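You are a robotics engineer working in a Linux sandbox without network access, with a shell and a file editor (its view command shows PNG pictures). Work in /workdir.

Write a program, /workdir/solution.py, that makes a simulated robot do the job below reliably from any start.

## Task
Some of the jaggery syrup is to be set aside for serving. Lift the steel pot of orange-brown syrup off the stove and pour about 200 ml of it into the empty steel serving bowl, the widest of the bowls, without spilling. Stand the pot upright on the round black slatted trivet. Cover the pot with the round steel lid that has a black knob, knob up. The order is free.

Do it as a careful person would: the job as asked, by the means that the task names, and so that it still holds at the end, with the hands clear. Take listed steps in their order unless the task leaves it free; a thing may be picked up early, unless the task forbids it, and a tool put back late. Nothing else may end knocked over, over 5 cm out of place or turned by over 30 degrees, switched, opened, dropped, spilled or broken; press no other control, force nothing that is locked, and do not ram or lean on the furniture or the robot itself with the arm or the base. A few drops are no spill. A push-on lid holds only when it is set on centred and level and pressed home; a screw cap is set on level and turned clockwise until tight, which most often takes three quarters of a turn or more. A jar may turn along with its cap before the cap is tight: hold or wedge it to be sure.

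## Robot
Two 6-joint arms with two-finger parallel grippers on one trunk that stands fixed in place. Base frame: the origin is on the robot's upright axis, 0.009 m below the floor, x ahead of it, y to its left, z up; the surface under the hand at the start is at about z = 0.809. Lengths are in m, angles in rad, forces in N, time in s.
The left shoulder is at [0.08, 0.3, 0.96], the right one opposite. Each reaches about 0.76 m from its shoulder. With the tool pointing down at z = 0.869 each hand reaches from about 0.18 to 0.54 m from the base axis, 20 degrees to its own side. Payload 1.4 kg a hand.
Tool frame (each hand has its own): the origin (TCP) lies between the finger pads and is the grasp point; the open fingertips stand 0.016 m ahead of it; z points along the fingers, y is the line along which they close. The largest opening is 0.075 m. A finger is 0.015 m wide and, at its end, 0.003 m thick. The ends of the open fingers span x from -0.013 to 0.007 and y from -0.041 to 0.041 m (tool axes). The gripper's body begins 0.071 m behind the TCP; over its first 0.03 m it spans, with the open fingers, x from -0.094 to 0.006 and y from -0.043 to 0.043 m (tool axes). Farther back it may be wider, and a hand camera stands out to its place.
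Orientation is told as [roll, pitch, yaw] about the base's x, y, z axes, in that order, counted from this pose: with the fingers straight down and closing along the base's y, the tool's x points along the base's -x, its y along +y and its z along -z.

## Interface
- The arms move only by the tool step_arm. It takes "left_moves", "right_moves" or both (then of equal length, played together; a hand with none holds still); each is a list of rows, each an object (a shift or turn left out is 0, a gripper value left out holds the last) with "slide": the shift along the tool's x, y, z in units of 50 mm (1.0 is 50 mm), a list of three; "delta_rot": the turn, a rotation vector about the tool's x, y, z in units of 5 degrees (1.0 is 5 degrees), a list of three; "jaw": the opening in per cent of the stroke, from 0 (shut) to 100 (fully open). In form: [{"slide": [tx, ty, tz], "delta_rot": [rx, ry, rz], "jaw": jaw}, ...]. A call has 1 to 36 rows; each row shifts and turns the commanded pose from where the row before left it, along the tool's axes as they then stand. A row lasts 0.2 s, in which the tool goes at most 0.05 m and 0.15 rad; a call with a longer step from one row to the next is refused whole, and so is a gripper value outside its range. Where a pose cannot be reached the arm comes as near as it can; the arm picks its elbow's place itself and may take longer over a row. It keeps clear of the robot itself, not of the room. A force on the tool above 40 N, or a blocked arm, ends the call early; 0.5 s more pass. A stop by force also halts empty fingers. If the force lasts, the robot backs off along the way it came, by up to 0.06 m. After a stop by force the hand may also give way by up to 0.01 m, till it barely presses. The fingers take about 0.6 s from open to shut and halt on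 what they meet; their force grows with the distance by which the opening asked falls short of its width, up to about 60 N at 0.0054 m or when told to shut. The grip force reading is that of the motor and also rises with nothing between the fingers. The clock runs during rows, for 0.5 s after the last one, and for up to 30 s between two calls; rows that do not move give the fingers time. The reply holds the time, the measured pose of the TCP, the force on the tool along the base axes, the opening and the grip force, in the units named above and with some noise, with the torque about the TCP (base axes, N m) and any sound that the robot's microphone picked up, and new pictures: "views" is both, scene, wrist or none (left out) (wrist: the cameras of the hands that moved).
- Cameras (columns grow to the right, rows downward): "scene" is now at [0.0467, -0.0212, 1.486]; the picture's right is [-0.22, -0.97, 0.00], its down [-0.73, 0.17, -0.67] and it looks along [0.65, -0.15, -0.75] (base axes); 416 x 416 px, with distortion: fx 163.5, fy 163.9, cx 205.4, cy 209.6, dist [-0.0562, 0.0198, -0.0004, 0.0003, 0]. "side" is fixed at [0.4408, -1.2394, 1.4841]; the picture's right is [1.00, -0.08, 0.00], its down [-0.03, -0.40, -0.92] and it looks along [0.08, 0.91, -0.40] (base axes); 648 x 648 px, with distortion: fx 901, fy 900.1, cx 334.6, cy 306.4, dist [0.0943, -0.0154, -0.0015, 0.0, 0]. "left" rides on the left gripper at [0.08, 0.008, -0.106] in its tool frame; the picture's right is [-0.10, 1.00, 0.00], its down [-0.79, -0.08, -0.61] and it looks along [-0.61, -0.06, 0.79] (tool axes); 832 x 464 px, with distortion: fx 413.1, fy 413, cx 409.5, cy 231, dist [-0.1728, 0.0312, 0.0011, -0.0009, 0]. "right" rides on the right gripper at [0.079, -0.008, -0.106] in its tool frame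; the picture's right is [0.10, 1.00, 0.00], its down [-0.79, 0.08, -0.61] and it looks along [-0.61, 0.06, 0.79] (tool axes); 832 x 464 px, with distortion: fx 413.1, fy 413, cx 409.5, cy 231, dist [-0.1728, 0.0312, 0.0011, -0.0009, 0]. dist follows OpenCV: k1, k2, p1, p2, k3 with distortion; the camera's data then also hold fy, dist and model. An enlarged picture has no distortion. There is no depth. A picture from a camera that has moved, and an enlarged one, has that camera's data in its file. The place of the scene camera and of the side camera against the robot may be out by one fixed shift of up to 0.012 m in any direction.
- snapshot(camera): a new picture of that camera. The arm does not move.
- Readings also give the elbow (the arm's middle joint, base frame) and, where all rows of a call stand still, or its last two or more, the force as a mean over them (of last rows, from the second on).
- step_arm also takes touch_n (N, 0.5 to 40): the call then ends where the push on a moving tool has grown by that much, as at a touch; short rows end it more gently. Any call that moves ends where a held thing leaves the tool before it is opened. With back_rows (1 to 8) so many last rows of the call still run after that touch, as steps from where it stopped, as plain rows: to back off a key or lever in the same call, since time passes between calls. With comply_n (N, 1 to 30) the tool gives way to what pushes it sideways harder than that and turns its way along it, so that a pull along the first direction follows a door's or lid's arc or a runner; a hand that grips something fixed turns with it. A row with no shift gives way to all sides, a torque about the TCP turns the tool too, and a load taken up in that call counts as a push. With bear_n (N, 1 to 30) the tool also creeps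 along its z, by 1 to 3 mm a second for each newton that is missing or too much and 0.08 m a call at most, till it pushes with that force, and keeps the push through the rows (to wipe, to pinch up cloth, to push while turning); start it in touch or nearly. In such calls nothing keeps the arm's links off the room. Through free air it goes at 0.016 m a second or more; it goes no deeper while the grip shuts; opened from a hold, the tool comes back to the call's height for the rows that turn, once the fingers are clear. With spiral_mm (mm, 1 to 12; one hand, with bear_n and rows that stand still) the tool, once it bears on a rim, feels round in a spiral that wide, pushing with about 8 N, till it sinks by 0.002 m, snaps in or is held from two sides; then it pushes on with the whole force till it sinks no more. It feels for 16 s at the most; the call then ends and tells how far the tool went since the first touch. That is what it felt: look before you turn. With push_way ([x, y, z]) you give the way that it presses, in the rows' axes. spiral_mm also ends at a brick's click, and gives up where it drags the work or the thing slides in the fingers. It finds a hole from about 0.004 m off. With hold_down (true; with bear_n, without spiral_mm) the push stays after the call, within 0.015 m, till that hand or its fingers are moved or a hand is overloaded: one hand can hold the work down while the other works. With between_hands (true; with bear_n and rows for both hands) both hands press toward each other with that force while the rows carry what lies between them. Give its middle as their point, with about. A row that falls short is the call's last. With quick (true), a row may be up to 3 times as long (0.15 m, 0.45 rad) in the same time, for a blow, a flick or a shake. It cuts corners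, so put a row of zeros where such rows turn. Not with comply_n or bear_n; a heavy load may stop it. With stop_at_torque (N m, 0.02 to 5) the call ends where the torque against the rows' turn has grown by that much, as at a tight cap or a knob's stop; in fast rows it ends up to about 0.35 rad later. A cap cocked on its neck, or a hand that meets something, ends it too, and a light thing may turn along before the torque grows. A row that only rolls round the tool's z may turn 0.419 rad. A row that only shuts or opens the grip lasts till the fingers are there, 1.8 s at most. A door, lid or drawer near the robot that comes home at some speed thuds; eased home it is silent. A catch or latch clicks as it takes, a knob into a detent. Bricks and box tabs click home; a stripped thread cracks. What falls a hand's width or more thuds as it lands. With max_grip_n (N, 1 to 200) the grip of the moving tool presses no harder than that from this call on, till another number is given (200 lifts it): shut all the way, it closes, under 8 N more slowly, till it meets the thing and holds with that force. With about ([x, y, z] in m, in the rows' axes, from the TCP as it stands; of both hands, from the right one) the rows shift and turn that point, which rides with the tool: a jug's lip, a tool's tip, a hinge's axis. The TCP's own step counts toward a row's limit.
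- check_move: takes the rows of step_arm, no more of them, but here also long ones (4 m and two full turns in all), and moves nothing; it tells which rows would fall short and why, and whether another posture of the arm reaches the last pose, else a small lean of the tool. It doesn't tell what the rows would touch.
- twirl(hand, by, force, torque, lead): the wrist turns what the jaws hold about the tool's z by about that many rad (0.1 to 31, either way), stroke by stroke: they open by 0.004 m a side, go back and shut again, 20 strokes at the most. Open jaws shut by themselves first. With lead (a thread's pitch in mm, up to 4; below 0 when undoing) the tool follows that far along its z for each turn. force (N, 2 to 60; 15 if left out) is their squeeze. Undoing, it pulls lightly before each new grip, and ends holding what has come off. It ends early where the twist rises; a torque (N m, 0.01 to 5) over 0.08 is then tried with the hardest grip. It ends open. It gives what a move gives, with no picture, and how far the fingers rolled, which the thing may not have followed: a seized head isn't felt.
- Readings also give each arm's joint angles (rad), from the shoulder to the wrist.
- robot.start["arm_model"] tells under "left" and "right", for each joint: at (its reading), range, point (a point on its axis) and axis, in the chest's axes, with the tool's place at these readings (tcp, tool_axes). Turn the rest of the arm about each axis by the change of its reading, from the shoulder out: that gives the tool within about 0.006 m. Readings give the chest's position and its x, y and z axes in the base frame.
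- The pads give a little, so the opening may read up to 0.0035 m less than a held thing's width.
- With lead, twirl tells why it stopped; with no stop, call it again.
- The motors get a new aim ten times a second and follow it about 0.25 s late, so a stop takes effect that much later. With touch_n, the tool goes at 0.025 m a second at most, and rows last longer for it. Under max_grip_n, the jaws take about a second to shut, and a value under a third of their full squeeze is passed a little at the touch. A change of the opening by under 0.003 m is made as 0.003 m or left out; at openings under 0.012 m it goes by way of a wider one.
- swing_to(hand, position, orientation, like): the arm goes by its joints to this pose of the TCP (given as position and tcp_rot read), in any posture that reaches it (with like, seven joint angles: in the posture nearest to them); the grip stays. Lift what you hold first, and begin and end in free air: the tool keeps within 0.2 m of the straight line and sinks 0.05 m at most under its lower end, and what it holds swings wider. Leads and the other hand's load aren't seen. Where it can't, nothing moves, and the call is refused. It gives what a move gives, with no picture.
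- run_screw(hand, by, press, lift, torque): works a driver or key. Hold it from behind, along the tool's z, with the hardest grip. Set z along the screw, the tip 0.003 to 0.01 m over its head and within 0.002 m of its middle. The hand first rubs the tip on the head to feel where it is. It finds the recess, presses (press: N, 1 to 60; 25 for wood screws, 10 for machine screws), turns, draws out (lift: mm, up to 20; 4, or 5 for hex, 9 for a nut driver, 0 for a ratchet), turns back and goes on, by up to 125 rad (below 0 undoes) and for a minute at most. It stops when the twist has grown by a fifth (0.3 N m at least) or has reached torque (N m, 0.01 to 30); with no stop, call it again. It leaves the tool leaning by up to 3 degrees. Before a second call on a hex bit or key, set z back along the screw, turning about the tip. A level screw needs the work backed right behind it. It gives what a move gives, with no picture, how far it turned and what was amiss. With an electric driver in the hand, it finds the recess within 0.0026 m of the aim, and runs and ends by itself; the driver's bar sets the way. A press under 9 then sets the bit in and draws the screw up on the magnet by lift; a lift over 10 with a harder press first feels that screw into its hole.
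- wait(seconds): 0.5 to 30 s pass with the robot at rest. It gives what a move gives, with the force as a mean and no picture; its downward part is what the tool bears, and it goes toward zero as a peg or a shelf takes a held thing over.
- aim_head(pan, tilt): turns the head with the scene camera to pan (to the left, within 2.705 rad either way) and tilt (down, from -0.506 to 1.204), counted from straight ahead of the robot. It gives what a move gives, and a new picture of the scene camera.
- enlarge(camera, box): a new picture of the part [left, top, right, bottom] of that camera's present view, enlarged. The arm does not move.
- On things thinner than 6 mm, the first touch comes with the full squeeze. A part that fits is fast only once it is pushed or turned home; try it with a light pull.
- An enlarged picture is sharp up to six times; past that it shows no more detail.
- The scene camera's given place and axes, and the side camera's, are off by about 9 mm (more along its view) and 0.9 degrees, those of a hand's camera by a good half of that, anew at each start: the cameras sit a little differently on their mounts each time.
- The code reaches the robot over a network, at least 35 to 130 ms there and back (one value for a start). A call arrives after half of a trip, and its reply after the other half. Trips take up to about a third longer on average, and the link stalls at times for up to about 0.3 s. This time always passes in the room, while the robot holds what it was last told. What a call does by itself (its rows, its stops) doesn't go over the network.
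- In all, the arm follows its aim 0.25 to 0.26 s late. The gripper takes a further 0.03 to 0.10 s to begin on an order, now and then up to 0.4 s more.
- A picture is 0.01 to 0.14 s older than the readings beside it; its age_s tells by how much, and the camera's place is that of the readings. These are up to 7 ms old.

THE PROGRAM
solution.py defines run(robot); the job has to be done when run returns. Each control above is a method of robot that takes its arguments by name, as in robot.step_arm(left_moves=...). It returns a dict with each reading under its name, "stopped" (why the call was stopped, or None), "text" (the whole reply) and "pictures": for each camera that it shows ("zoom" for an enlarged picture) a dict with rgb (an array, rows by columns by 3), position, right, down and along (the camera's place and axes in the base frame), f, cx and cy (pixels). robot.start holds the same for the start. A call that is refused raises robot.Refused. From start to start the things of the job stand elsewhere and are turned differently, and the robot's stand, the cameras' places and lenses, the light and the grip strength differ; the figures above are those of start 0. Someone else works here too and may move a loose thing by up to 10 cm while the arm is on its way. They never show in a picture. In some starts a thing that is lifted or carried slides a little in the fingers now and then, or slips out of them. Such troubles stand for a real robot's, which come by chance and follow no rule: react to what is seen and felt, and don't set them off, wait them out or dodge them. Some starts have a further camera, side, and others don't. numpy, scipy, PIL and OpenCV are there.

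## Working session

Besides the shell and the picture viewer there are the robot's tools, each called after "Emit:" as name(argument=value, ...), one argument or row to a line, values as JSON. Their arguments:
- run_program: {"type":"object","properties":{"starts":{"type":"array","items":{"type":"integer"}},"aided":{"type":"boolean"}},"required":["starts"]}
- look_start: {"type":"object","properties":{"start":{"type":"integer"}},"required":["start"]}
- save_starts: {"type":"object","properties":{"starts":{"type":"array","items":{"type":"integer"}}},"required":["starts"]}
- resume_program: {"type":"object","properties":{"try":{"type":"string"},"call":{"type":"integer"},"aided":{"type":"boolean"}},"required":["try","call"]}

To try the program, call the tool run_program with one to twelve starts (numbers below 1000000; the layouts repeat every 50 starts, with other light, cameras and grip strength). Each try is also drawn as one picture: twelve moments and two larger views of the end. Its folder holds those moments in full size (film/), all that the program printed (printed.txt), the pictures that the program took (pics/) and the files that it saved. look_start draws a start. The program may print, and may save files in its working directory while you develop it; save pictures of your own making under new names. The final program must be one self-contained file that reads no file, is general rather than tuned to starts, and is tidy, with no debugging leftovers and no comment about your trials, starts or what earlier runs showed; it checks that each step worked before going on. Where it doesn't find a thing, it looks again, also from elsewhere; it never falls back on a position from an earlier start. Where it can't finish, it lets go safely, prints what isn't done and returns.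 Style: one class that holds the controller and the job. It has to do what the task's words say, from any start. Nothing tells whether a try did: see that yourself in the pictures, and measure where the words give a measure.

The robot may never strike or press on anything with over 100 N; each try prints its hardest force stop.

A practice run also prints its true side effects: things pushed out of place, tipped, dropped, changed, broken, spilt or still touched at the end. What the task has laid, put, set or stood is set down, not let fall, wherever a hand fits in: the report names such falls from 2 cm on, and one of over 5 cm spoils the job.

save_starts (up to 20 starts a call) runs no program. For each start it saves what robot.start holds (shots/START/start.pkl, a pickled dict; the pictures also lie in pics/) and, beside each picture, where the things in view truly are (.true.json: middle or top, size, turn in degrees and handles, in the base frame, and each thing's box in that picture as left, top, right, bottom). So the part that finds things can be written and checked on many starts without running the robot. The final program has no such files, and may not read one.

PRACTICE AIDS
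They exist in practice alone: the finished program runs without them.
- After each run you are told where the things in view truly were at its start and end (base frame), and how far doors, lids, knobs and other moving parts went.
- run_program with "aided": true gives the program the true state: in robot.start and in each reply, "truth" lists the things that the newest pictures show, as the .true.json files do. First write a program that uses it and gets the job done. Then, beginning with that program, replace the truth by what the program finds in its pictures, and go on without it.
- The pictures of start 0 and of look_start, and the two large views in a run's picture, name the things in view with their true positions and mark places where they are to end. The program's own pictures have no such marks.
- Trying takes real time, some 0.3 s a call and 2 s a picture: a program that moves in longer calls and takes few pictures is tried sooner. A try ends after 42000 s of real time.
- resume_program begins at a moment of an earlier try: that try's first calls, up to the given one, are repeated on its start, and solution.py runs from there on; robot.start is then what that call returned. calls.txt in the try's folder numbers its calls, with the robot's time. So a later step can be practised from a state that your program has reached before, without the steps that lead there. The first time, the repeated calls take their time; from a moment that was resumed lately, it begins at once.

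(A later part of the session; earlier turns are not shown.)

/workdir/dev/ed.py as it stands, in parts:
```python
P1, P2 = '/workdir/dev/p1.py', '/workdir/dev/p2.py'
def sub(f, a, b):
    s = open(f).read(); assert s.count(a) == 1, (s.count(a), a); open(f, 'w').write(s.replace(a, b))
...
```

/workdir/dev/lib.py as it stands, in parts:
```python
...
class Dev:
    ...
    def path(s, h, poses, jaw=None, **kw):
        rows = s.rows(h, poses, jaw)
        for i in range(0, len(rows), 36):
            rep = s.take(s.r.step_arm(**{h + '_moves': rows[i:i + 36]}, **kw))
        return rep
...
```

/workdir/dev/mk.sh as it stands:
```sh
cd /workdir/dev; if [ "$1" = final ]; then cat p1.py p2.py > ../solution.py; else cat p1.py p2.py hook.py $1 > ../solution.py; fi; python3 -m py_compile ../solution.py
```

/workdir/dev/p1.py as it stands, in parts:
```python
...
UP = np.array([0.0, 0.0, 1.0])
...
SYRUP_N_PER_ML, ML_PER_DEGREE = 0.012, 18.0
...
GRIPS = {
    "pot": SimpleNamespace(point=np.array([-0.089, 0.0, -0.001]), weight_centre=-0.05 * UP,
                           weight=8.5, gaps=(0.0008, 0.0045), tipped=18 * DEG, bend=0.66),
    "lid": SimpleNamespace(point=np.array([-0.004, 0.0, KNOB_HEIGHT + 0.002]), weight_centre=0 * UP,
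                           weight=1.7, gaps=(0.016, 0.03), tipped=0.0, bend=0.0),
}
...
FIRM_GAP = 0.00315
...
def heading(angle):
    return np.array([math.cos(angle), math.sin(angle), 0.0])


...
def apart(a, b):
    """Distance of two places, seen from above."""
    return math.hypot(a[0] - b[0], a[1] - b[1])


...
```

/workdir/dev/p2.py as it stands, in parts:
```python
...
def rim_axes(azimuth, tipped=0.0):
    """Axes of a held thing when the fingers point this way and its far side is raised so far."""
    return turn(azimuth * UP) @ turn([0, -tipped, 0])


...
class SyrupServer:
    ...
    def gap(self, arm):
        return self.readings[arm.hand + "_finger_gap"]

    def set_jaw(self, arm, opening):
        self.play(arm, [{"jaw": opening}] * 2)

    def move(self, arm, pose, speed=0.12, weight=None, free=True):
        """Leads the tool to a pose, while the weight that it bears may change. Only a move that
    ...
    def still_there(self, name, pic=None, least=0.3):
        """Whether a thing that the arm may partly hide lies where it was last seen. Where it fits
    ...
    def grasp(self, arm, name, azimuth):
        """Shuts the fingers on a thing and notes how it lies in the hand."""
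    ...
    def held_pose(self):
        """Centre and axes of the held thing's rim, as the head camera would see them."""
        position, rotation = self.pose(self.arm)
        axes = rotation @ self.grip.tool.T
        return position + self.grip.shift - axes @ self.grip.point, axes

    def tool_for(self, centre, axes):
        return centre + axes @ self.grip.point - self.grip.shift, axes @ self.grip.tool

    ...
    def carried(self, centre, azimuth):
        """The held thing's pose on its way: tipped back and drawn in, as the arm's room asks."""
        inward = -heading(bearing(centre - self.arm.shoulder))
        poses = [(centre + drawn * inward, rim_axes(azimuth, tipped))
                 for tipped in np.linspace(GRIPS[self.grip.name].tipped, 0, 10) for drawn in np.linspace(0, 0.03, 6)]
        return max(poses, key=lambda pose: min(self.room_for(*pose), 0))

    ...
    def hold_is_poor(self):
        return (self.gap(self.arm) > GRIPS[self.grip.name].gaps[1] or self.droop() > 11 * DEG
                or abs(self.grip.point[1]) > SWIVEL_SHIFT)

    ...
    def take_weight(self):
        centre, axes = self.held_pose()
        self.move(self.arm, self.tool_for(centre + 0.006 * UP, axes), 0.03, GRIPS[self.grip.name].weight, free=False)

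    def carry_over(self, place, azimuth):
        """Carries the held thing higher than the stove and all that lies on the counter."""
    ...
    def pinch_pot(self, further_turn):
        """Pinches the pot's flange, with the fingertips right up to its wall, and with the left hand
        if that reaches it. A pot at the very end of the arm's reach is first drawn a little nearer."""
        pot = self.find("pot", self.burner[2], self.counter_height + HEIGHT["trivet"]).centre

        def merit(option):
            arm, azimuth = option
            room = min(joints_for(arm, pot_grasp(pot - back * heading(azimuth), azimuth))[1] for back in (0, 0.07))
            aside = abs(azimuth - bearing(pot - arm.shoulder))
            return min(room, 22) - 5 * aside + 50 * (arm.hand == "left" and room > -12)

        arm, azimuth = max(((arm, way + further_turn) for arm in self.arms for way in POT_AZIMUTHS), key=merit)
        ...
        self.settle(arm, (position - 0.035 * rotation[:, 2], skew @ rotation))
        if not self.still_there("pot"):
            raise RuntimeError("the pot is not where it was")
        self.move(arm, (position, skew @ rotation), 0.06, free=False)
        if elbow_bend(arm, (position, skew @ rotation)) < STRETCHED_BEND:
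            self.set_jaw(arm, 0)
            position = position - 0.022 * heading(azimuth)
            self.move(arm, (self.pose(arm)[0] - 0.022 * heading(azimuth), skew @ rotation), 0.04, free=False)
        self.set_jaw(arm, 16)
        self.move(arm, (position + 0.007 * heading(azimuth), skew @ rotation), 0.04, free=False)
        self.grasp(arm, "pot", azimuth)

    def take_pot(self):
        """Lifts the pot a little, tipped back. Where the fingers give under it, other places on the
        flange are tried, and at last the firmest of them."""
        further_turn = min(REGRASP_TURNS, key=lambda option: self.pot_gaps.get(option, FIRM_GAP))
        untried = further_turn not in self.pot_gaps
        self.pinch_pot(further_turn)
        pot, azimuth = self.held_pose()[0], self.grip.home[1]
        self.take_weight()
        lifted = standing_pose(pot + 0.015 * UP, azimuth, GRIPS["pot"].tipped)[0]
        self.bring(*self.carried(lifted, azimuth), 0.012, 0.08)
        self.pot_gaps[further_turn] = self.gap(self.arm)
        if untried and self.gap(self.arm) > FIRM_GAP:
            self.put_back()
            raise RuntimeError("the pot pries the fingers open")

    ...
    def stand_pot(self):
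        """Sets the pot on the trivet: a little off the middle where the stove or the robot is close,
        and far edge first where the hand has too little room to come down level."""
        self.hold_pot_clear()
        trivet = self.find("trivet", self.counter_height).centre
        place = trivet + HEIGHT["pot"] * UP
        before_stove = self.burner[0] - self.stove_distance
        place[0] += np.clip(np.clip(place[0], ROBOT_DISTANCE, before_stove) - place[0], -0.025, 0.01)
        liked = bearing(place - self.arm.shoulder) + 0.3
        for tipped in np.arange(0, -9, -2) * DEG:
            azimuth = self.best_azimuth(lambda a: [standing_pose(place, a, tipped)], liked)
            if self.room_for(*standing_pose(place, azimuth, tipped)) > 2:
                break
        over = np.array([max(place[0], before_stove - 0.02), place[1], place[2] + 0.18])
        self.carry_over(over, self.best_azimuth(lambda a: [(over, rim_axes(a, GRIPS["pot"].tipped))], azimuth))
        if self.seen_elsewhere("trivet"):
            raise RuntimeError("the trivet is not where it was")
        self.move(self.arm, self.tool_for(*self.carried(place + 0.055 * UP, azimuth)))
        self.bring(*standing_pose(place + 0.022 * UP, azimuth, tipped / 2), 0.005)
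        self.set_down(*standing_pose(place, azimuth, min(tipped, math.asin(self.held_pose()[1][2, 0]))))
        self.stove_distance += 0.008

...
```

View /workdir/runs/048_start121/film.png

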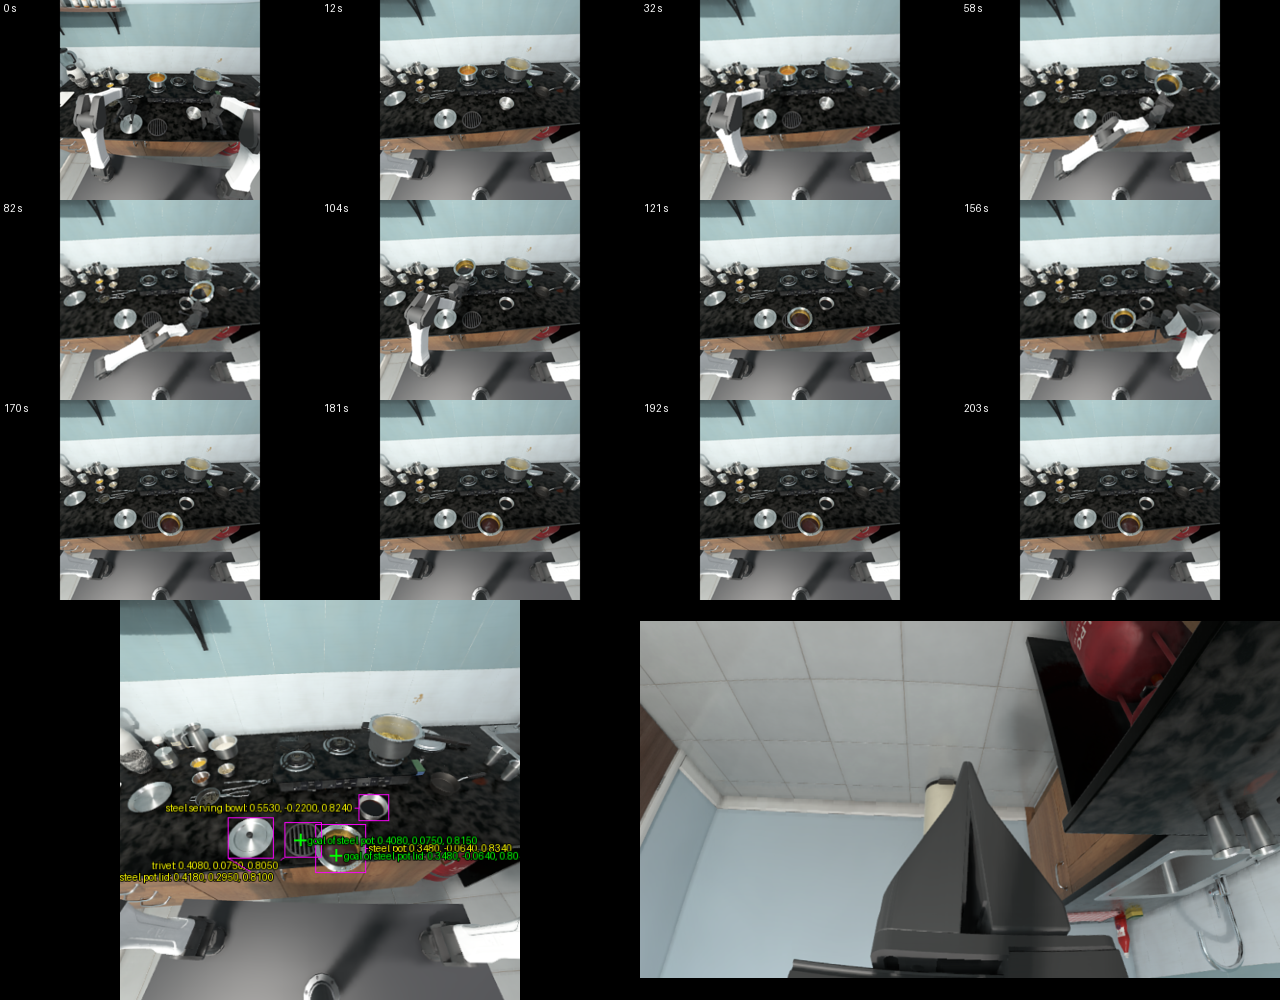

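```bash
cd /workdir; sed -n '13,47p;112,170p' runs/048_start121/log.txt | cut -c1-230
```

```text
>> take_pot # 14 []
  #16 fit pot [0.7985 0.1038 0.9991] d [-1 -2 0] n [0.1 0.1] lean 0.1 seen 0.84 TRUE [0.793, 0.124, 0.979] tilt 0 yaw -84.0 [0.942, 1.016]
    #18 mv l t25.8 to [0.524 0.177 1.15] room 56 bend 1.23 err [-0 1 -0] dq [-0 -0 0.1 0 0.2 0.3] s [1 1 -1 -1 1 1] W 0.0 F [-2.6, 1.3, -1.3] gap 0.0749
  cam offset [-0.0001 -0 0.0011]
    #20 mv l t30.6 to [0.655 0.2 1.062] room 21 bend 1.54 err [-1 -1 -1] dq [0.1 -0.1 0.1 0.2 -0 -0.2] s [-1 1 -1 -1 -1 -1] W 0.0 F [-1.9, 0.9, 1.8] gap 0.0749
  #21 fit pot [0.7894 0.1244 1.031] d [-9 21 32] n [-1.9 1.6] lean 2.5 seen 0.61 TRUE [0.793, 0.124, 0.979] tilt 0 yaw -84.0 [0.942, 1.016]
    #23 mv l t34.0 to [0.673 0.169 1.03] room 23 bend 1.50 err [-0 -0 1] dq [0 -0.1 0 -0.1 0 -0.2] s [1 1 -1 -1 1 1] W 0.0 F [-4.0, 1.7, -0.9] gap 0.0381
  #24 fit pot [0.7985 0.1037 0.9991] d [0 -0 0] n [0.1 0.1] lean 0.1 seen 0.79 TRUE [0.793, 0.124, 0.979] tilt 0 yaw -84.0 [0.942, 1.016]
    #25 mv l t36.9 to [0.705 0.157 1.023] room 23 bend 1.31 err [0 -1 1] dq [0.1 0.1 -0.1 -0.2 -0.1 -0.2] s [1 1 -1 1 1 1] W 0.0 F [-5.7, 2.0, -0.6] gap 0.0381
    #27 mv l t40.0 to [0.711 0.154 1.023] room 23 bend 1.27 err [-1 1 -1] dq [0 -0 0.2 -0 0.3 -0.2] s [1 1 -1 1 1 1] W 0.0 F [-8.0, 2.8, 0.6] gap 0.0119
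>> grasp # 27 ['pot', np.float64(-0.35779249665883756)]
  #29 fit pot [0.8087 0.1011 0.9991] d [10 -3 0] n [0.1 0.1] lean 0.1 seen 0.56 TRUE [0.801, 0.121, 0.98] tilt 1 yaw -86.0 [0.941, 1.018]
>> take_weight # 29 []
    #30 mv l t43.5 to [0.713 0.155 1.032] room 23 bend 1.25 err [3 1 7] dq [-0.1 0.1 -1 0.1 0.2 0.1] s [1 -1 -1 1 1 1] W 8.5 F [-2.7, -0.5, -11.2] gap 0.0028
    #31 mv l t46.6 to [0.692 0.162 1.031] room 9 bend 1.44 err [1 -1 -1] dq [-0 0.1 -0.2 0.3 -0.5 -0.3] s [-1 1 1 -1 -1 1] W 8.5 F [1.1, -0.7, -6.7] gap 0.0028
  #32 fit pot [0.7874 0.1022 1.0199] d [13 -9 -11] n [-12.6 4.9] lean 13.5 seen 0.88 TRUE [0.789, 0.119, 1.002] tilt 14 yaw -87.0 [0.937, 1.066]
  DROOP pot 4 gap 0.0028 force 53.9
    #33 mv l t49.0 to [0.681 0.17 1.036] room 1 bend 1.50 err [2 0 -5] dq [-0.1 0.3 -0.3 1 0 0.1] s [-1 1 1 -1 0 1] W 8.4 F [1.2, -0.5, -5.8] gap 0.0028
  #34 fit pot [0.7783 0.1135 1.0249] d [2 0 0] n [-15.7 6] lean 16.9 seen 0.87 TRUE [0.781, 0.129, 1.008] tilt 17 yaw -87.0 [0.937, 1.079]
  DROOP pot 4 gap 0.0028 force 54.0
>> carry_over # 34 [-0.2596393365730927]
    #35 mv l t50.8 to [0.684 0.171 1.062] room 6 bend 1.47 err [2 -0 -7] dq [-0 0.6 -0.1 0.5 -0 -0] s [-1 -1 -1 1 1 0] W 8.5 F [-2.3, 0.0, -10.6] gap 0.0028
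    #36 mv l t52.8 to [0.629 0.173 1.065] room 3 bend 1.74 err [-0 -2 -2] dq [0 0.1 0.1 0.1 -0.5 0.2] s [1 -1 1 -1 1 -1] W 8.5 F [8.2, -1.9, -11.9] gap 0.0028
  #37 fit pot [0.7289 0.1237 1.0554] d [2 3 -1] n [-15.3 3.7] lean 15.8 seen 0.88 TRUE [0.73, 0.14, 1.038] tilt 16 yaw -82.0 [0.97, 1.107]
  DROOP pot 4 gap 0.0028 force 54.1
  #38 fit bowl [0.554 -0.2349 0.8336] d [-0 0 0] n [-0 0] lean 0.0 seen 0.98 TRUE [0.553, -0.22, 0.824] tilt 0 yaw -105.0 [0.797, 0.852]
>> carry_over # 38 [np.float64(-0.5732813310456143)]
    #39 mv l t58.1 to [0.471 -0.258 1.063] room 15 bend 0.77 err [-2 -2 3] dq [0.2 -0.5 0 0.7 -0.3 -0.3] s [1 1 -1 1 1 -1] W 8.3 F [0.9, 0.5, -8.0] gap 0.0028
  #40 fit pot [0.5454 -0.3316 1.059] d [-12 -1 -2] n [-16.9 8] lean 18.8 seen 0.87 TRUE [0.556, -0.321, 1.041] tilt 19 yaw -100.0 [0.97, 1.112]
  DROOP pot 3 gap 0.0028 force 53.9
    #41 mv l t60.9 to [0.482 -0.257 0.982] room 17 bend 0.75 err [-0 1 -4] dq [0 -0.3 0.7 0.3 0.3 -0] s [-1 1 -1 -1 -1 1] W 8.6 F [-4.6, 7.5, -5.3] gap 0.0028
  #42 fit pot [0.5567 -0.3284 0.9688] d [-3 -1 0] n [-14.4 8.9] lean 17.0 seen 0.90 TRUE [0.566, -0.319, 0.951] tilt 17 yaw -100.0 [0.881, 1.02]
  DROOP pot 4 gap 0.0028 force 54.0
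    #43 mv l t64.2 to [0.481 -0.26 0.972] room 23 bend 0.79 err [0 1 -2] dq [-0.1 0.3 0.2 -1 0 0.6] s [1 -1 1 1 1 1] W 8.4 F [4.7, -7.8, -13.0] gap 0.0028
  #44 fit pot [0.5633 -0.3217 0.9562] d [4 6 -0] n [-1 24.4] lean 24.4 seen 0.91 TRUE [0.564, -0.322, 0.939] tilt 25 yaw -99.0 [0.862, 1.017]
    #69 mv l t89.4 to [0.475 -0.269 0.97] room 24 bend 0.74 err [1 1 -5] dq [-0 0.4 -0 0 0.4 0] s [-1 -1 1 1 -1 -1] W 6.0 F [-1.7, 2.6, -6.8] gap 0.0024
    #71 mv l t95.3 to [0.478 -0.266 0.98] room 18 bend 0.68 err [-1 -1 6] dq [0.1 -0.1 -0.7 0 -0 -0.4] s [-1 1 -1 -1 -1 -1] W 5.5 F [0.6, -1.2, -5.5] gap 0.0024
>> carry_over # 71 [-0.2596393365730927]
    #72 mv l t97.5 to [0.477 -0.267 1.065] room 18 bend 0.67 err [3 -0 -10] dq [-0.3 0.8 0 0.3 -0.3 -0.3] s [-1 -1 -1 1 0 1] W 5.4 F [-0.9, 0.9, -9.9] gap 0.0024
    #73 mv l t102.5 to [0.635 0.161 1.065] room 3 bend 1.69 err [-2 1 4] dq [0 -0.8 0.5 0.4 0.1 -0.2] s [-1 -1 1 -1 -1 1] W 5.6 F [6.0, -2.2, -8.8] gap 0.0024
  #74 fit pot [0.7329 0.118 1.0656] d [8 -6 3] n [-16.9 6.4] lean 18.2 seen 0.84 TRUE [0.735, 0.133, 1.049] tilt 19 yaw -79.0 [0.974, 1.124]
  DROOP pot 3 gap 0.0024 force 54.2
  #75 fit bowl [0.554 -0.2349 0.8336] d [-0 -0 0] n [-0 0] lean 0.0 seen 0.96 TRUE [0.553, -0.22, 0.824] tilt 0 yaw -105.0 [0.797, 0.852]
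  #76 SYRUP 200 tilt 38.1 t 102.5 W 5.58
>> stand_pot # 76 []
  #78 fit trivet [0.6492 -0.2789 0.7117] d [65 -31 -83] n [0.6 -0.2] lean 0.6 seen 0.76 TRUE [0.408, 0.074, 0.805] tilt 0 yaw 8.0 [0.797, 0.812]
  #79 fit trivet [0.4154 0.0609 0.7941] d [-1 -3 -1] n [0.5 -0.1] lean 0.5 seen 0.96 TRUE [0.408, 0.074, 0.805] tilt 0 yaw 8.0 [0.797, 0.812]
>> carry_over # 79 [np.float64(-0.048399131801157125)]
    #80 mv l t108.9 to [0.428 0.088 1.071] room 4 bend 2.18 err [-0 1 4] dq [-0.2 -0.5 0.3 -0.6 -0.7 -0.2] s [1 -1 1 -1 1 -1] W 4.6 F [3.6, -3.6, -6.3] gap 0.0024
  #81 fit pot [0.5306 0.0657 1.0735] d [-2 4 10] n [-14.6 -0.8] lean 14.6 seen 0.89 TRUE [0.533, 0.082, 1.055] tilt 15 yaw -66.0 [0.989, 1.12]
  DROOP pot 1 gap 0.0024 force 53.6
  #82 fit trivet [0.4131 0.0607 0.7941] d [-2 -0 -0] n [0.5 -0.1] lean 0.5 seen 0.34 TRUE [0.408, 0.074, 0.805] tilt 0 yaw 8.0 [0.797, 0.812]
   !! 83 step_arm stopped in row 14 (left hand): the held thing left the tool; the commanded pose is now the measured one []
    #83 mv l t113.1 to [0.31 0.084 0.943] room 3 bend 2.46 err [2 -1 17] dq [-0.2 -0.9 -0.9 -5.1 1.3 -2] s [1 1 1 1 1 1] W 0.0 F [0.7, 0.6, 0.6] gap 0.0
XX stand_pot RuntimeError('the load left the fingers')
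>> park # 83 []
    #84 mv l t115.5 to [0.312 0.082 1] room 21 bend 1.95 err [1 -4 6] dq [0.2 -1.1 0.5 -2.5 0.1 -0.6] s [-1 -1 -1 1 -1 1] W 0.0 F [-0.6, 0.2, -3.0] gap 0.0
  #87 fit pot [0.3893 -0.0036 0.8704] d [-3 -2 2] n [0.1 -0.1] lean 0.1 seen 0.85 TRUE [0.384, 0.01, 0.849] tilt 0 yaw -1.0 [0.812, 0.887]
>> stand_pot # 87 []
>> take_pot # 87 []
  #89 fit pot [0.3893 -0.0036 0.8702] d [-3 -2 1] n [-0 -0] lean 0.0 seen 0.86 TRUE [0.384, 0.01, 0.849] tilt 0 yaw -1.0 [0.812, 0.887]
    #91 mv r t131.5 to [0.417 0.021 1.15] room 56 bend 1.23 err [2 -1 -2] dq [-0.6 0.6 -0.5 0.5 -0.8 0.6] s [1 1 -1 -1 -1 1] W 0.0 F [0.7, -1.1, -0.2] gap 0.0749
  cam offset [0.0053 -0.0011 -0.0085]
    #93 mv r t136.1 to [0.293 -0.147 0.933] room 1 bend 2.59 err [2 -1 -3] dq [-0.1 0.3 -0.1 0.3 0.5 -1.2] s [-1 1 1 -1 -1 1] W 0.0 F [0.6, -0.2, 4.6] gap 0.0749
  #94 fit pot [0.375 -0.0032 0.89] d [-14 0 20] n [1.2 -0.5] lean 1.3 seen 0.70 TRUE [0.384, 0.01, 0.849] tilt 0 yaw -1.0 [0.812, 0.887]
    #96 mv r t139.8 to [0.333 -0.119 0.895] room 7 bend 2.47 err [-2 2 3] dq [0.4 -0.4 0.5 -1.2 -0 0.8] s [1 1 -1 -1 1 1] W 0.0 F [-1.0, -1.1, 2.7] gap 0.0381
    #97 mv r t141.0 to [0.333 -0.119 0.895] room 7 bend 2.47 err [0 0 -1] dq [0 0.2 -0.1 0.4 0.1 -0.2] s [-1 1 -1 1 1 -1] W 0.0 F [-2.1, 0.8, 1.6] gap 0.0381
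  #98 fit pot [0.3893 -0.0036 0.8702] d [-0 0 0] n [-0 -0] lean 0.0 seen 0.86 TRUE [0.384, 0.01, 0.849] tilt 0 yaw -1.0 [0.812, 0.887]
    #99 mv r t144.5 to [0.345 -0.087 0.889] room 5 bend 2.42 err [-2 -1 0] dq [-0.3 0.2 0.2 -0.7 -0.7 0.3] s [1 1 -1 -1 1 1] W 0.0 F [-1.1, -2.3, 2.4] gap 0.0381
    #101 mv r t148.4 to [0.347 -0.08 0.889] room 5 bend 2.40 err [-1 -0 -1] dq [-0.1 0.8 0.1 -1.1 -0.4 0.6] s [1 1 -1 1 1 1] W 0.0 F [-1.9, -0.4, 1.8] gap 0.0119
>> grasp # 101 ['pot', np.float64(1.213003830136059)]
  #103 fit pot [0.3891 -0.0035 0.8702] d [-0 0 0] n [-0 -0] lean 0.0 seen 0.85 TRUE [0.383, 0.01, 0.849] tilt 0 yaw -1.0 [0.812, 0.887]
>> take_weight # 103 []
    #104 mv r t151.9 to [0.346 -0.081 0.893] room 7 bend 2.41 err [1 2 14] dq [0.1 -0.5 -0.3 -4 -1.5 1.6] s [1 -1 1 1 1 1] W 8.5 F [0.7, 0.2, -7.7] gap 0.0028
    #105 mv r t154.3 to [0.336 -0.105 0.913] room 1 bend 2.47 err [-1 1 16] dq [0 -0.7 -0.3 -5.5 -1.8 1.9] s [-1 -1 1 -1 -1 1] W 2.3 F [2.2, 1.4, -6.9] gap 0.0035
    #106 mv r t156.4 to [0.336 -0.105 0.913] room 1 bend 2.47 err [-1 -0 1] dq [-0.1 -0 0.1 -0.3 -0.6 0.2] s [-1 1 1 1 1 -1] W 1.8 F [-0.8, -0.5, -0.5] gap 0.0028
  #107 fit pot [0.3683 -0.0218 0.9055] d [-10 6 2] n [-1.4 0.6] lean 1.5 seen 0.35 TRUE [0.367, -0.02, 0.861] tilt 11 yaw 0.0 [0.801, 0.921]
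  #107 fit pot [0.3615 -0.0296 0.8974] d [-17 -1 -6] n [2 5.4] lean 5.7 seen 0.50 TRUE [0.367, -0.02, 0.861] tilt 11 yaw 0.0 [0.801, 0.921]
  DROOP pot 10 gap 0.0028 force 54.2
XX take_pot RuntimeError('the place for the pot is out of reach')
XX stand_pot RuntimeError('the place for the pot is out of reach')
>> stand_pot # 107 []
>> carry_over # 107 [0.5001018279372081]
   !! 108 step_arm stopped in row 6 (right hand): the held thing left the tool; the commanded pose is now the measured one []
    #108 mv r t158.7 to [0.335 -0.105 1.06] room 7 bend 2.41 err [0 1 -67] dq [0 11.9 3.1 -6.1 -0.5 -10.4] s [-1 -1 -1 1 1 1] W 0.0 F [0.8, -0.4, 1.0] gap 0.0
XX carry_over RuntimeError('the load left the fingers')
XX stand_pot RuntimeError('the load left the fingers')
>> park # 108 []
  #111 fit pot [0.3524 -0.0761 0.8554] d [2 -2 -13] n [0.2 -0] lean 0.2 seen 0.90 TRUE [0.348, -0.064, 0.834] tilt 0 yaw 1.0 [0.797, 0.871]
>> stand_pot # 111 []
>> take_pot # 111 []
  #113 fit pot [0.3524 -0.0761 0.8556] d [8 -2 -13] n [0.3 0] lean 0.3 seen 0.90 TRUE [0.348, -0.064, 0.834] tilt 0 yaw 1.0 [0.797, 0.871]
XX take_pot RuntimeError('the pot is out of reach')
XX stand_pot RuntimeError('the pot is out of reach')
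```

```bash
cd /workdir; cat > dev/seat.py <<'E'
import glob,re,sys,math
for d in sorted(glob.glob('runs/0[2-9][0-9]_*')):
    if int(d[5:8])<int(sys.argv[1]): continue
    try: L=open(d+'/log.txt').read().split('\n')
    except: continue
    for i,l in enumerate(L):
        if l.startswith('>> grasp') and 'pot' in l:
            az=float(re.search(r'\((-?[\d.]+)\)',l).group(1))
            m=re.search(r' d \[([^\]]*)\].*seen ([\d.]+)',L[i+1])
            if not m: continue
            dd=[float(x) for x in m.group(1).split()]
            dr=[x.split() for x in L[i:i+16] if 'DROOP' in x]
            W=[re.search(r' W ([\d.]+)',x).group(1) for x in L[i:i+9] if ' W ' in x]
            nxt=next((j for j in range(i+1,len(L)) if L[j].startswith('>> grasp')),len(L))
            lost=[x[3:40] for x in L[i:nxt] if x.startswith('XX')][:1]
            print(d[5:],f'az {math.degrees(az):.0f} push {dd[0]*math.cos(az)+dd[1]*math.sin(az):.0f} seen {m.group(2)}','droop',dr and dr[0][2],'gap',dr and dr[0][4],'F',dr and dr[0][6],'W',W[-1:] ,lost)
E
python3 dev/seat.py 26
```

```text
026_start51 az -28 push 12 seen 0.39 droop [] gap [] F [] W ['8.4'] []
026_start53 az -24 push 9 seen 0.52 droop [] gap [] F [] W ['0.0'] ["lift RuntimeError('the load left the "]
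026_start55 az -26 push 6 seen 0.70 droop [] gap [] F [] W ['8.5'] []
026_start56 az -26 push 7 seen 0.63 droop [] gap [] F [] W ['8.6'] []
026_start61 az -20 push 9 seen 0.40 droop [] gap [] F [] W ['8.6'] ["stand_pot RuntimeError('the trivet is"]
026_start62 az -18 push 8 seen 0.45 droop [] gap [] F [] W ['8.6'] []
026_start66 az -30 push 8 seen 0.60 droop [] gap [] F [] W ['8.4'] []
026_start68 az -36 push 4 seen 0.58 droop [] gap [] F [] W ['8.4'] ["stand_pot RuntimeError('the trivet is"]
026_start72 az -36 push 9 seen 0.48 droop [] gap [] F [] W ['8.7'] []
026_start74 az -28 push 8 seen 0.50 droop [] gap [] F [] W ['8.7'] []
026_start75 az -22 push 8 seen 0.39 droop [] gap [] F [] W ['8.6'] []
026_start77 az -22 push 9 seen 0.47 droop [] gap [] F [] W ['8.4'] []
027_start53 az -24 push 9 seen 0.54 droop 6 gap 0.0034 F 50.0 W ['8.7'] ["carry_over RuntimeError('the load lef"]
027_start68 az -36 push -13 seen 0.54 droop 1 gap 0.0026 F 55.3 W ['8.4'] []
027_start7 az -22 push 6 seen 0.65 droop 4 gap 0.0029 F 54.9 W ['8.4'] []
027_start8 az -30 push 6 seen 0.68 droop 6 gap 0.0032 F 50.2 W ['8.4'] ["carry_over RuntimeError('the load lef"]
027_start8 az -78 push 3 seen 0.73 droop 2 gap 0.003 F 50.5 W ['7.2'] []
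027_start9 az -26 push 9 seen 0.35 droop 4 gap 0.0029 F 54.0 W ['8.3'] []Traceback (most recent call last):
  File "/workdir/dev/seat.py", line 8, in <module>
    az=float(re.search(r'\((-?[\d.]+)\)',l).group(1))
             ^^^^^^^^^^^^^^^^^^^^^^^^^^^^^^^^^^^^
AttributeError: 'NoneType' object has no attribute 'group'
```

```bash
cd /workdir; sed -i 's/az=float(re.search(r.*$/az=float(re.findall(r"-?\\d+\\.\\d+",l)[-1]) if re.findall(r"-?\\d+\\.\\d+",l) else 0.0/' dev/seat.py; python3 dev/seat.py 30
```

```text
030_start2 az -17 push 4 seen 0.34 droop 4 gap 0.0026 F 52.1 W ['8.6'] []
030_start2 az 13 push 4 seen 0.35 droop 5 gap 0.0026 F 51.8 W ['8.6'] []
030_start2 az -47 push 2 seen 0.39 droop 5 gap 0.003 F 51.5 W ['8.2'] []
030_start2 az 48 push 2 seen 0.55 droop 3 gap 0.0026 F 52.0 W ['8.7'] []
030_start2 az -83 push 3 seen 0.50 droop 4 gap 0.0033 F 51.9 W ['7.7'] []
030_start2 az -17 push 8 seen 0.30 droop 2 gap 0.0026 F 51.8 W ['8.7'] []
030_start53 az -24 push 12 seen 0.41 droop 5 gap 0.0031 F 50.1 W ['8.7'] []
030_start53 az 6 push 6 seen 0.45 droop 4 gap 0.0028 F 49.5 W ['8.6'] []
030_start53 az -54 push 3 seen 0.43 droop 5 gap 0.003 F 50.2 W ['8.2'] []
030_start53 az 42 push 1 seen 0.67 droop 3 gap 0.0029 F 50.3 W ['8.6'] []
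030_start53 az -89 push 3 seen 0.41 droop 3 gap 0.0035 F 49.4 W ['7.6'] []
030_start53 az -23 push 7 seen 0.36 droop 5 gap 0.003 F 49.8 W ['8.4'] []
031_start53 az -42 push 1 seen 0.65 droop 4 gap 0.0029 F 49.9 W ['7.9'] []
031_start53 az -39 push 7 seen 0.64 droop 4 gap 0.0031 F 49.8 W ['8.6'] []
031_start53 az -36 push 7 seen 0.63 droop 4 gap 0.003 F 50.0 W ['8.4'] []
031_start53 az -33 push 8 seen 0.63 droop 4 gap 0.003 F 49.8 W ['8.1'] []
031_start53 az -30 push 10 seen 0.60 droop 6 gap 0.0032 F 50.2 W ['8.5'] []
031_start53 az -27 push 5 seen 0.57 droop 5 gap 0.003 F 50.6 W ['8.4'] []
031_start53 az -24 push 6 seen 0.56 droop 4 gap 0.003 F 50.4 W ['8.4'] []
031_start53 az -21 push 7 seen 0.46 droop 4 gap 0.0029 F 50.1 W ['8.7'] []
031_start53 az -18 push 5 seen 0.57 droop 3 gap 0.0028 F 50.1 W ['8.5'] []
031_start53 az -15 push 5 seen 0.57 droop 6 gap 0.0032 F 49.4 W ['8.5'] []
031_start53 az -12 push 4 seen 0.53 droop 6 gap 0.0033 F 50.1 W ['8.4'] []
031_start53 az -9 push 7 seen 0.58 droop 5 gap 0.0034 F 49.8 W ['8.5'] []
031_start53 az -6 push 15 seen 0.45 droop 1 gap 0.0027 F 50.0 W ['8.7'] []
031_start8 az -48 push 1 seen 0.72 droop 4 gap 0.003 F 49.9 W ['7.6'] []
031_start8 az -45 push 3 seen 0.61 droop 4 gap 0.003 F 50.5 W ['8.2'] []
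031_start8 az -42 push 2 seen 0.50 droop 4 gap 0.003 F 49.8 W ['8.5'] []
031_start8 az -39 push 5 seen 0.44 droop 4 gap 0.003 F 50.4 W ['8.4'] []
031_start8 az -36 push 6 seen 0.54 droop 6 gap 0.003 F 50.1 W ['8.4'] []
031_start8 az -33 push 6 seen 0.53 droop 6 gap 0.003 F 49.7 W ['8.2'] []
031_start8 az -30 push 2 seen 0.49 droop 18 gap 0.0059 F 49.9 W ['8.0'] []
031_start8 az -27 push 2 seen 0.44 droop 4 gap 0.003 F 50.3 W ['8.4'] []
031_start8 az -24 push 3 seen 0.43 droop 22 gap 0.0062 F 50.0 W ['7.9'] []
031_start8 az -21 push 1 seen 0.54 droop 6 gap 0.003 F 49.9 W ['8.5'] []
031_start8 az -18 push 4 seen 0.50 droop [] gap [] F [] W ['0.0'] []
032_start103 az -20 push 4 seen 0.45 droop 4 gap 0.0029 F 49.7 W ['8.4'] []
032_start13 az -20 push 9 seen 0.61 droop 4 gap 0.003 F 50.2 W ['7.7'] []
032_start53 az -20 push 9 seen 0.48 droop 4 gap 0.003 F 50.1 W ['8.7'] []
032_start58 az -20 push 5 seen 0.48 droop 4 gap 0.0028 F 49.3 W ['8.3'] []
032_start61 az -20 push 8 seen 0.42 droop 4 gap 0.0027 F 54.1 W ['8.5'] []
032_start7 az -20 push 8 seen 0.54 droop 4 gap 0.0029 F 55.2 W ['8.6'] []
032_start72 az -43 push 11 seen 0.31 droop 5 gap 0.0029 F 49.7 W ['8.5'] []
032_start8 az -20 push 4 seen 0.41 droop 5 gap 0.003 F 50.3 W ['8.3'] []
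033_start104 az -20 push 5 seen 0.43 droop 3 gap 0.0028 F 54.4 W ['8.1'] ["take_pot RuntimeError('the pot pries "]
033_start104 az -28 push 6 seen 0.55 droop 5 gap 0.003 F 54.3 W ['8.4'] ["take_pot RuntimeError('the pot pries "]
033_start104 az -14 push 5 seen 0.57 droop 4 gap 0.003 F 54.0 W ['8.4'] ["take_pot RuntimeError('the pot pries "]
033_start104 az -20 push 6 seen 0.59 droop [] gap [] F [] W ['0.0'] ["take_pot RuntimeError('the load left "]
033_start104 az -20 push 5 seen 0.47 droop 3 gap 0.0028 F 53.5 W ['8.6'] []
033_start68 az -43 push -13 seen 0.55 droop 1 gap 0.0026 F 55.3 W ['8.4'] ["take_pot RuntimeError('the pot pries "]
033_start68 az -28 push -14 seen 0.56 droop 1 gap 0.0026 F 55.4 W ['8.5'] ["take_pot RuntimeError('the pot pries "]
033_start68 az -36 push 10 seen 0.44 droop 4 gap 0.0029 F 54.8 W ['8.4'] ["take_pot RuntimeError('the pot pries "]
033_start68 az -43 push 7 seen 0.55 droop 4 gap 0.0029 F 54.6 W ['8.2'] ["carry_over RuntimeError('stopped in r"]
033_start8 az -20 push 4 seen 0.46 droop 5 gap 0.003 F 50.2 W ['8.5'] ["take_pot RuntimeError('the pot pries "]
033_start8 az -28 push 4 seen 0.54 droop 5 gap 0.003 F 49.9 W ['8.2'] ["take_pot RuntimeError('the pot pries "]
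033_start8 az -36 push 6 seen 0.45 droop 4 gap 0.0027 F 50.3 W ['8.5'] ["take_pot RuntimeError('the pot pries "]
033_start8 az -36 push 6 seen 0.47 droop 4 gap 0.0027 F 49.6 W ['8.6'] []
038_start168 az -43 push -13 seen 0.76 droop 0 gap 0.0027 F 55.1 W ['8.3'] []
038_start21 az -20 push 8 seen 0.66 droop 5 gap 0.0031 F 54.3 W ['8.6'] ["take_lid RuntimeError('the lid is not"]
038_start73 az -43 push 6 seen 0.44 droop 4 gap 0.0029 F 52.4 W ['8.4'] []
039_start150 az 2 push 9 seen 0.54 droop 4 gap 0.0026 F 60.1 W ['8.4'] []
039_start150 az -20 push 3 seen 0.84 droop 3 gap 0.0029 F 60.4 W ['8.5'] ["pour RuntimeError('the bowl is not wh"]
041_start150 az 2 push 10 seen 0.32 droop 4 gap 0.0026 F 59.8 W ['8.7'] []
041_start150 az -20 push 2 seen 0.77 droop 2 gap 0.0026 F 60.1 W ['8.8'] []
041_start171 az -20 push 8 seen 0.45 droop 4 gap 0.0028 F 54.0 W ['8.5'] []
042_start150 az 2 push 8 seen 0.49 droop 4 gap 0.0026 F 59.9 W ['8.4'] []
042_start150 az -20 push 4 seen 0.65 droop 3 gap 0.0029 F 60.4 W ['8.4'] ["pour RuntimeError('the bowl is not wh"]
042_start178 az -20 push 5 seen 0.43 droop 4 gap 0.0029 F 55.7 W ['8.6'] []
042_start23 az -20 push 9 seen 0.49 droop 5 gap 0.003 F 52.8 W ['7.2'] []
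042_start65 az -20 push 8 seen 0.43 droop 7 gap 0.0035 F 49.5 W ['8.6'] ["take_pot RuntimeError('the pot pries "]
042_start65 az -28 push 7 seen 0.55 droop 4 gap 0.003 F 49.9 W ['8.1'] ["pour RuntimeError('the bowl is not wh"]
042_start65 az -28 push 8 seen 0.80 droop 2 gap 0.0025 F 50.0 W ['4.3'] ["pour RuntimeError('no more syrup come"]
042_start69 az -20 push 6 seen 0.44 droop 4 gap 0.0027 F 59.8 W ['8.6'] []
042_start70 az -20 push 8 seen 0.49 droop 4 gap 0.0027 F 59.1 W ['7.4'] []
048_start104 az -20 push 6 seen 0.45 droop 3 gap 0.0028 F 53.8 W ['8.3'] []
048_start108 az -20 push 4 seen 0.47 droop 6 gap 0.0031 F 49.8 W ['8.8'] []
048_start115 az -20 push 8 seen 0.66 droop 4 gap 0.0031 F 49.8 W ['8.4'] []
048_start121 az -20 push 10 seen 0.56 droop 4 gap 0.0028 F 53.9 W ['8.4'] ["stand_pot RuntimeError('the load left"]
048_start121 az 70 push 0 seen 0.85 droop 10 gap 0.0028 F 54.2 W ['1.8'] ["take_pot RuntimeError('the place for "]
048_start126 az -20 push 5 seen 0.39 droop 3 gap 0.0027 F 59.1 W ['8.4'] []
```

```bash
cd /workdir; cat dev/exp_swivel.py; cat dev/mkx.sh; cat dev/ed.py; sed -n '1,12p' runs/048_start121/log.txt | cut -c1-200; sed -n '74,90p' runs/048_start121/calls.txt | cut -c1-200
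```

```text
ARM_MODEL={'left': {'at': [0.00087, 0.46513, 0.0, 1.62752, 1.04545, 1.56172, -0.00506], 'range': [[-2.58309, 3.01942], [-1.53589, 2.05949], [0.0, 0.0], [0.03491, 3.05433], [-1.53589, 1.53589], [0.03491, 3.10669], [-2.05949, 2.05949]], 'point': [[0.06, 0.3, -0.0409], [0.08, 0.3, 0.0], [0.08, 0.3, 0.0], [0.1984, 0.2999, 0.2359], [0.4407, 0.2997, 0.1658], [0.4805, 0.2997, 0.092], [0.4411, 0.2994, 0.0565]], 'axis': [[0.0, 0.0, -1.0], [0.0008, 1.0, 0.0], [0.0, 0.0, 0.0], [0.0008, 1.0, 0.0], [0.0008, 1.0, 0.0], [1.0, -0.0008, 0.0035], [-0.0035, 0.0091, 1.0]], 'slides': [False, False, False, False, False, False, False], 'tcp': [0.3976, 0.2984, -0.0746], 'tool_axes': [[-1.0, 0.0059, -0.0035], [0.0059, 0.9999, -0.0091], [0.0035, -0.0091, -1.0]]}, 'right': {'at': [0.00541, 0.4674, 0.0, 1.62892, 1.04336, 1.57708, -0.00524], 'range': [[-2.58309, 3.01942], [-1.53589, 2.05949], [0.0, 0.0], [0.03491, 3.05433], [-1.53589, 1.53589], [0.03491, 3.10669], [-2.05949, 2.05949]], 'point': [[0.06, -0.3, -0.0409], [0.08, -0.2999, 0.0], [0.08, -0.2999, 0.0], [0.1989, -0.2992, 0.2357], [0.441, -0.2979, 0.1647], [0.4806, -0.2977, 0.0908], [0.4412, -0.2982, 0.0554]], 'axis': [[0.0, 0.0, 1.0], [-0.0054, 1.0, 0.0], [0.0, 0.0, 0.0], [-0.0054, 1.0, 0.0], [-0.0054, 1.0, 0.0], [-1.0, -0.0054, -0.0019], [0.002, -0.0063, -1.0]], 'slides': [False, False, False, False, False, False, False], 'tcp': [0.3974, -0.2995, -0.0757], 'tool_axes': [[-0.9999, -0.0105, -0.0019], [-0.0105, 0.9999, -0.0063], [0.002, -0.0063, -1.0]]}}
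_init = SyrupServer.__init__
_ANG = POUR_ANGLES
POUR_ANGLES = (0, 1), (104, 104)
def _i2(self, robot):
    robot.start = dict(robot.start); robot.start.setdefault('arm_model', ARM_MODEL); robot.start.setdefault('chest position', [0, 0, .9598])
    _init(self, robot)
    self.readings = robot.aim_head(pan=0.0, tilt=0.88); self.head_view = self.readings['pictures']['scene']
    level = turn_onto(unit(np.array([.3 * DEG, .27 * DEG, 1])), UP); eye = self.head_view['position']
    axes = np.column_stack([self.head_view[key] for key in CAMERA_AXES]); self.head_tilt_error = axes.T @ level @ axes
    for n, c in dict(bowl=[.4804, -.2032, .8725], lid=[.3027, .2277, .8238], trivet=[.3515, -.0105, .8323], pot=[.6991, .0114, 1.0347]).items():
        self.things[n] = SimpleNamespace(centre=eye + level @ (np.array(c) - eye), normal=UP)
    self.counter_height = np.mean([self.things[name].centre[2] - HEIGHT[name] for name in ("bowl", "lid")])
    self.burner = self.things["pot"].centre - HEIGHT["pot"] * UP; self.lid_place = self.things["lid"].centre
    arm = self.arm; spec = GRIPS['pot']; p, R = self.pose(arm); tool = rim_axes(-.674, 18 * DEG).T @ R
    arm.load_centre = (spec.weight_centre - spec.point) @ tool; arm.model[0] = 8.4; arm.doubt[0, 0] = .1
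    arm.aim = self.aim_for(arm, joints_for(arm, (p, R))[0])
    self.grip = SimpleNamespace(name='pot', tool=tool, first_tool=rim_axes(-.674, 22 * DEG).T @ R, point=spec.point, shift=np.array([-.013, .005, .006]), home=(self.things['pot'].centre, -.48))
    self.track()
SyrupServer.__init__ = _i2
_pb = SyrupServer.put_back
def _pb2(self):
    global POUR_ANGLES
    POUR_ANGLES = _ANG; _pb(self)
SyrupServer.put_back = _pb2
_hpc = SyrupServer.hold_pot_clear
def _hpc2(self):
    SyrupServer.hold_pot_clear = _hpc
    _co = self.carry_over
    def once(*a): del self.carry_over
    self.carry_over = once
SyrupServer.hold_pot_clear = _hpc2
cd /workdir; cat dev/p1.py dev/p2.py dev/am.py dev/exp_tors.py > solution.py; echo "$1" >> solution.py
P1, P2 = '/workdir/dev/p1.py', '/workdir/dev/p2.py'
def sub(f, a, b):
    s = open(f).read(); assert s.count(a) == 1, (s.count(a), a); open(f, 'w').write(s.replace(a, b))
def swap(f, start, end, b):
    s = open(f).read(); assert s.count(start) == 1, (s.count(start), start); i = s.index(start); j = s.index(end, i + 1); open(f, 'w').write(s[:i] + b + s[j:])
>> park # 0 []
    #1 mv l t2.0 to [0.398 0.301 1] room -2 bend 0.97 err [-1 -0 0] dq [-0 0 -0.1 0.3 -0.1 -0] s [0 1 -1 1 0 0] W 0.0 F [-6.2, 0.1, -2.1] gap 0.0749
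>> survey # 2 []
>> park # 2 []
    #3 mv r t5.7 to [0.397 -0.298 1] room -3 bend 0.97 err [-1 1 0] dq [0.1 -0 -0 0.2 0.1 -0] s [0 1 -1 1 0 0] W 0.0 F [-6.4, -0.3, -2.2] gap 0.0749
  #6 fit bowl [0.5602 -0.2388 0.8398] d [-12 3 10] n [-0.6 0.4] lean 0.7 seen 0.99 TRUE [0.553, -0.22, 0.824] tilt 0 yaw -105.0 [0.797, 0.852]
  #8 fit lid [0.4356 0.277 0.7879] d [8 3 -17] n [-0.6 0.3] lean 0.6 seen 1.00 TRUE [0.418, 0.295, 0.81] tilt 0 yaw 133.0 [0.797, 0.824]
  #10 fit trivet [0.4212 0.0565 0.7985] d [23 4 -42] n [0.2 0.3] lean 0.4 seen 0.97 TRUE [0.408, 0.074, 0.805] tilt 0 yaw 8.0 [0.797, 0.812]
  #12 fit pot [0.8036 0.101 1.0052] d [-2 1 1] n [-0.4 0.4] lean 0.6 seen 0.84 TRUE [0.793, 0.124, 0.979] tilt 0 yaw -84.0 [0.942, 1.016]
>> park # 12 []
>> park # 13 []
>> pour # 14 []
74 102.5 s enlarge
75 102.8 s enlarge
76 102.9 s enlarge
77 104.0 s aim_head
78 104.5 s enlarge
79 104.7 s enlarge
80 108.9 s step_arm
81 108.9 s enlarge
82 109.2 s enlarge
83 113.1 s step_arm
84 115.5 s step_arm
85 118.0 s swing_to
86 119.0 s aim_head
87 120.2 s enlarge
88 121.5 s aim_head
89 122.7 s enlarge
90 123.8 s step_arm
```

```bash
cd /workdir/dev; cat > /tmp/e.py <<'E'
import sys; sys.path.insert(0,'/workdir/dev')
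from ed import *
sub(P2,'''        self.set_jaw(arm, 16)
        self.move(arm, (position + 0.007 * heading(azimuth), skew @ rotation), 0.04, free=False)
        self.grasp(arm, "pot", azimuth)
''','''        self.set_jaw(arm, 16)
        untouched = self.things["pot"].centre
        for depth in (0.007, 0.012, 0.017):
            self.move(arm, (position + depth * heading(azimuth), skew @ rotation), 0.04, free=False)
            if not self.still_there("pot") or apart(self.things["pot"].centre, untouched) > 0.0015:
                break
        self.grasp(arm, "pot", azimuth)
''')
sub(P2,'''        """Pinches the pot's flange, with the fingertips right up to its wall, and with the left hand
        if that reaches it. A pot at the very end of the arm's reach is first drawn a little nearer."""
''','''        """Pinches the pot's flange once the fingertips are seen to nudge its wall, with the left hand
        if that reaches it. A pot at the very end of the arm's reach is first drawn a little nearer."""
''')
sub(P2,'''        centre, axes = self.held_pose()
        self.move(self.arm, self.tool_for(centre + 0.006 * UP, axes), 0.03, GRIPS[self.grip.name].weight, free=False)
''','''        centre, axes = self.held_pose()
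        weight = GRIPS[self.grip.name].weight - (self.grip.name == "pot") * SYRUP_N_PER_ML * self.poured
        self.move(self.arm, self.tool_for(centre + 0.006 * UP, axes), 0.03, weight, free=False)
''')
sub(P2,'''        if untried and self.gap(self.arm) > FIRM_GAP:
''','''        if self.hold_is_poor() or (untried and self.gap(self.arm) > FIRM_GAP):
''')
sub(P2,'''        self.move(self.arm, self.tool_for(*self.carried(place + 0.055 * UP, azimuth)))
''','''        self.move(self.arm, self.tool_for(place + 0.055 * UP, rim_axes(azimuth)))
''')
E
python3 /tmp/e.py; cd ..; sh dev/mk.sh
```

```text
(no output)
```

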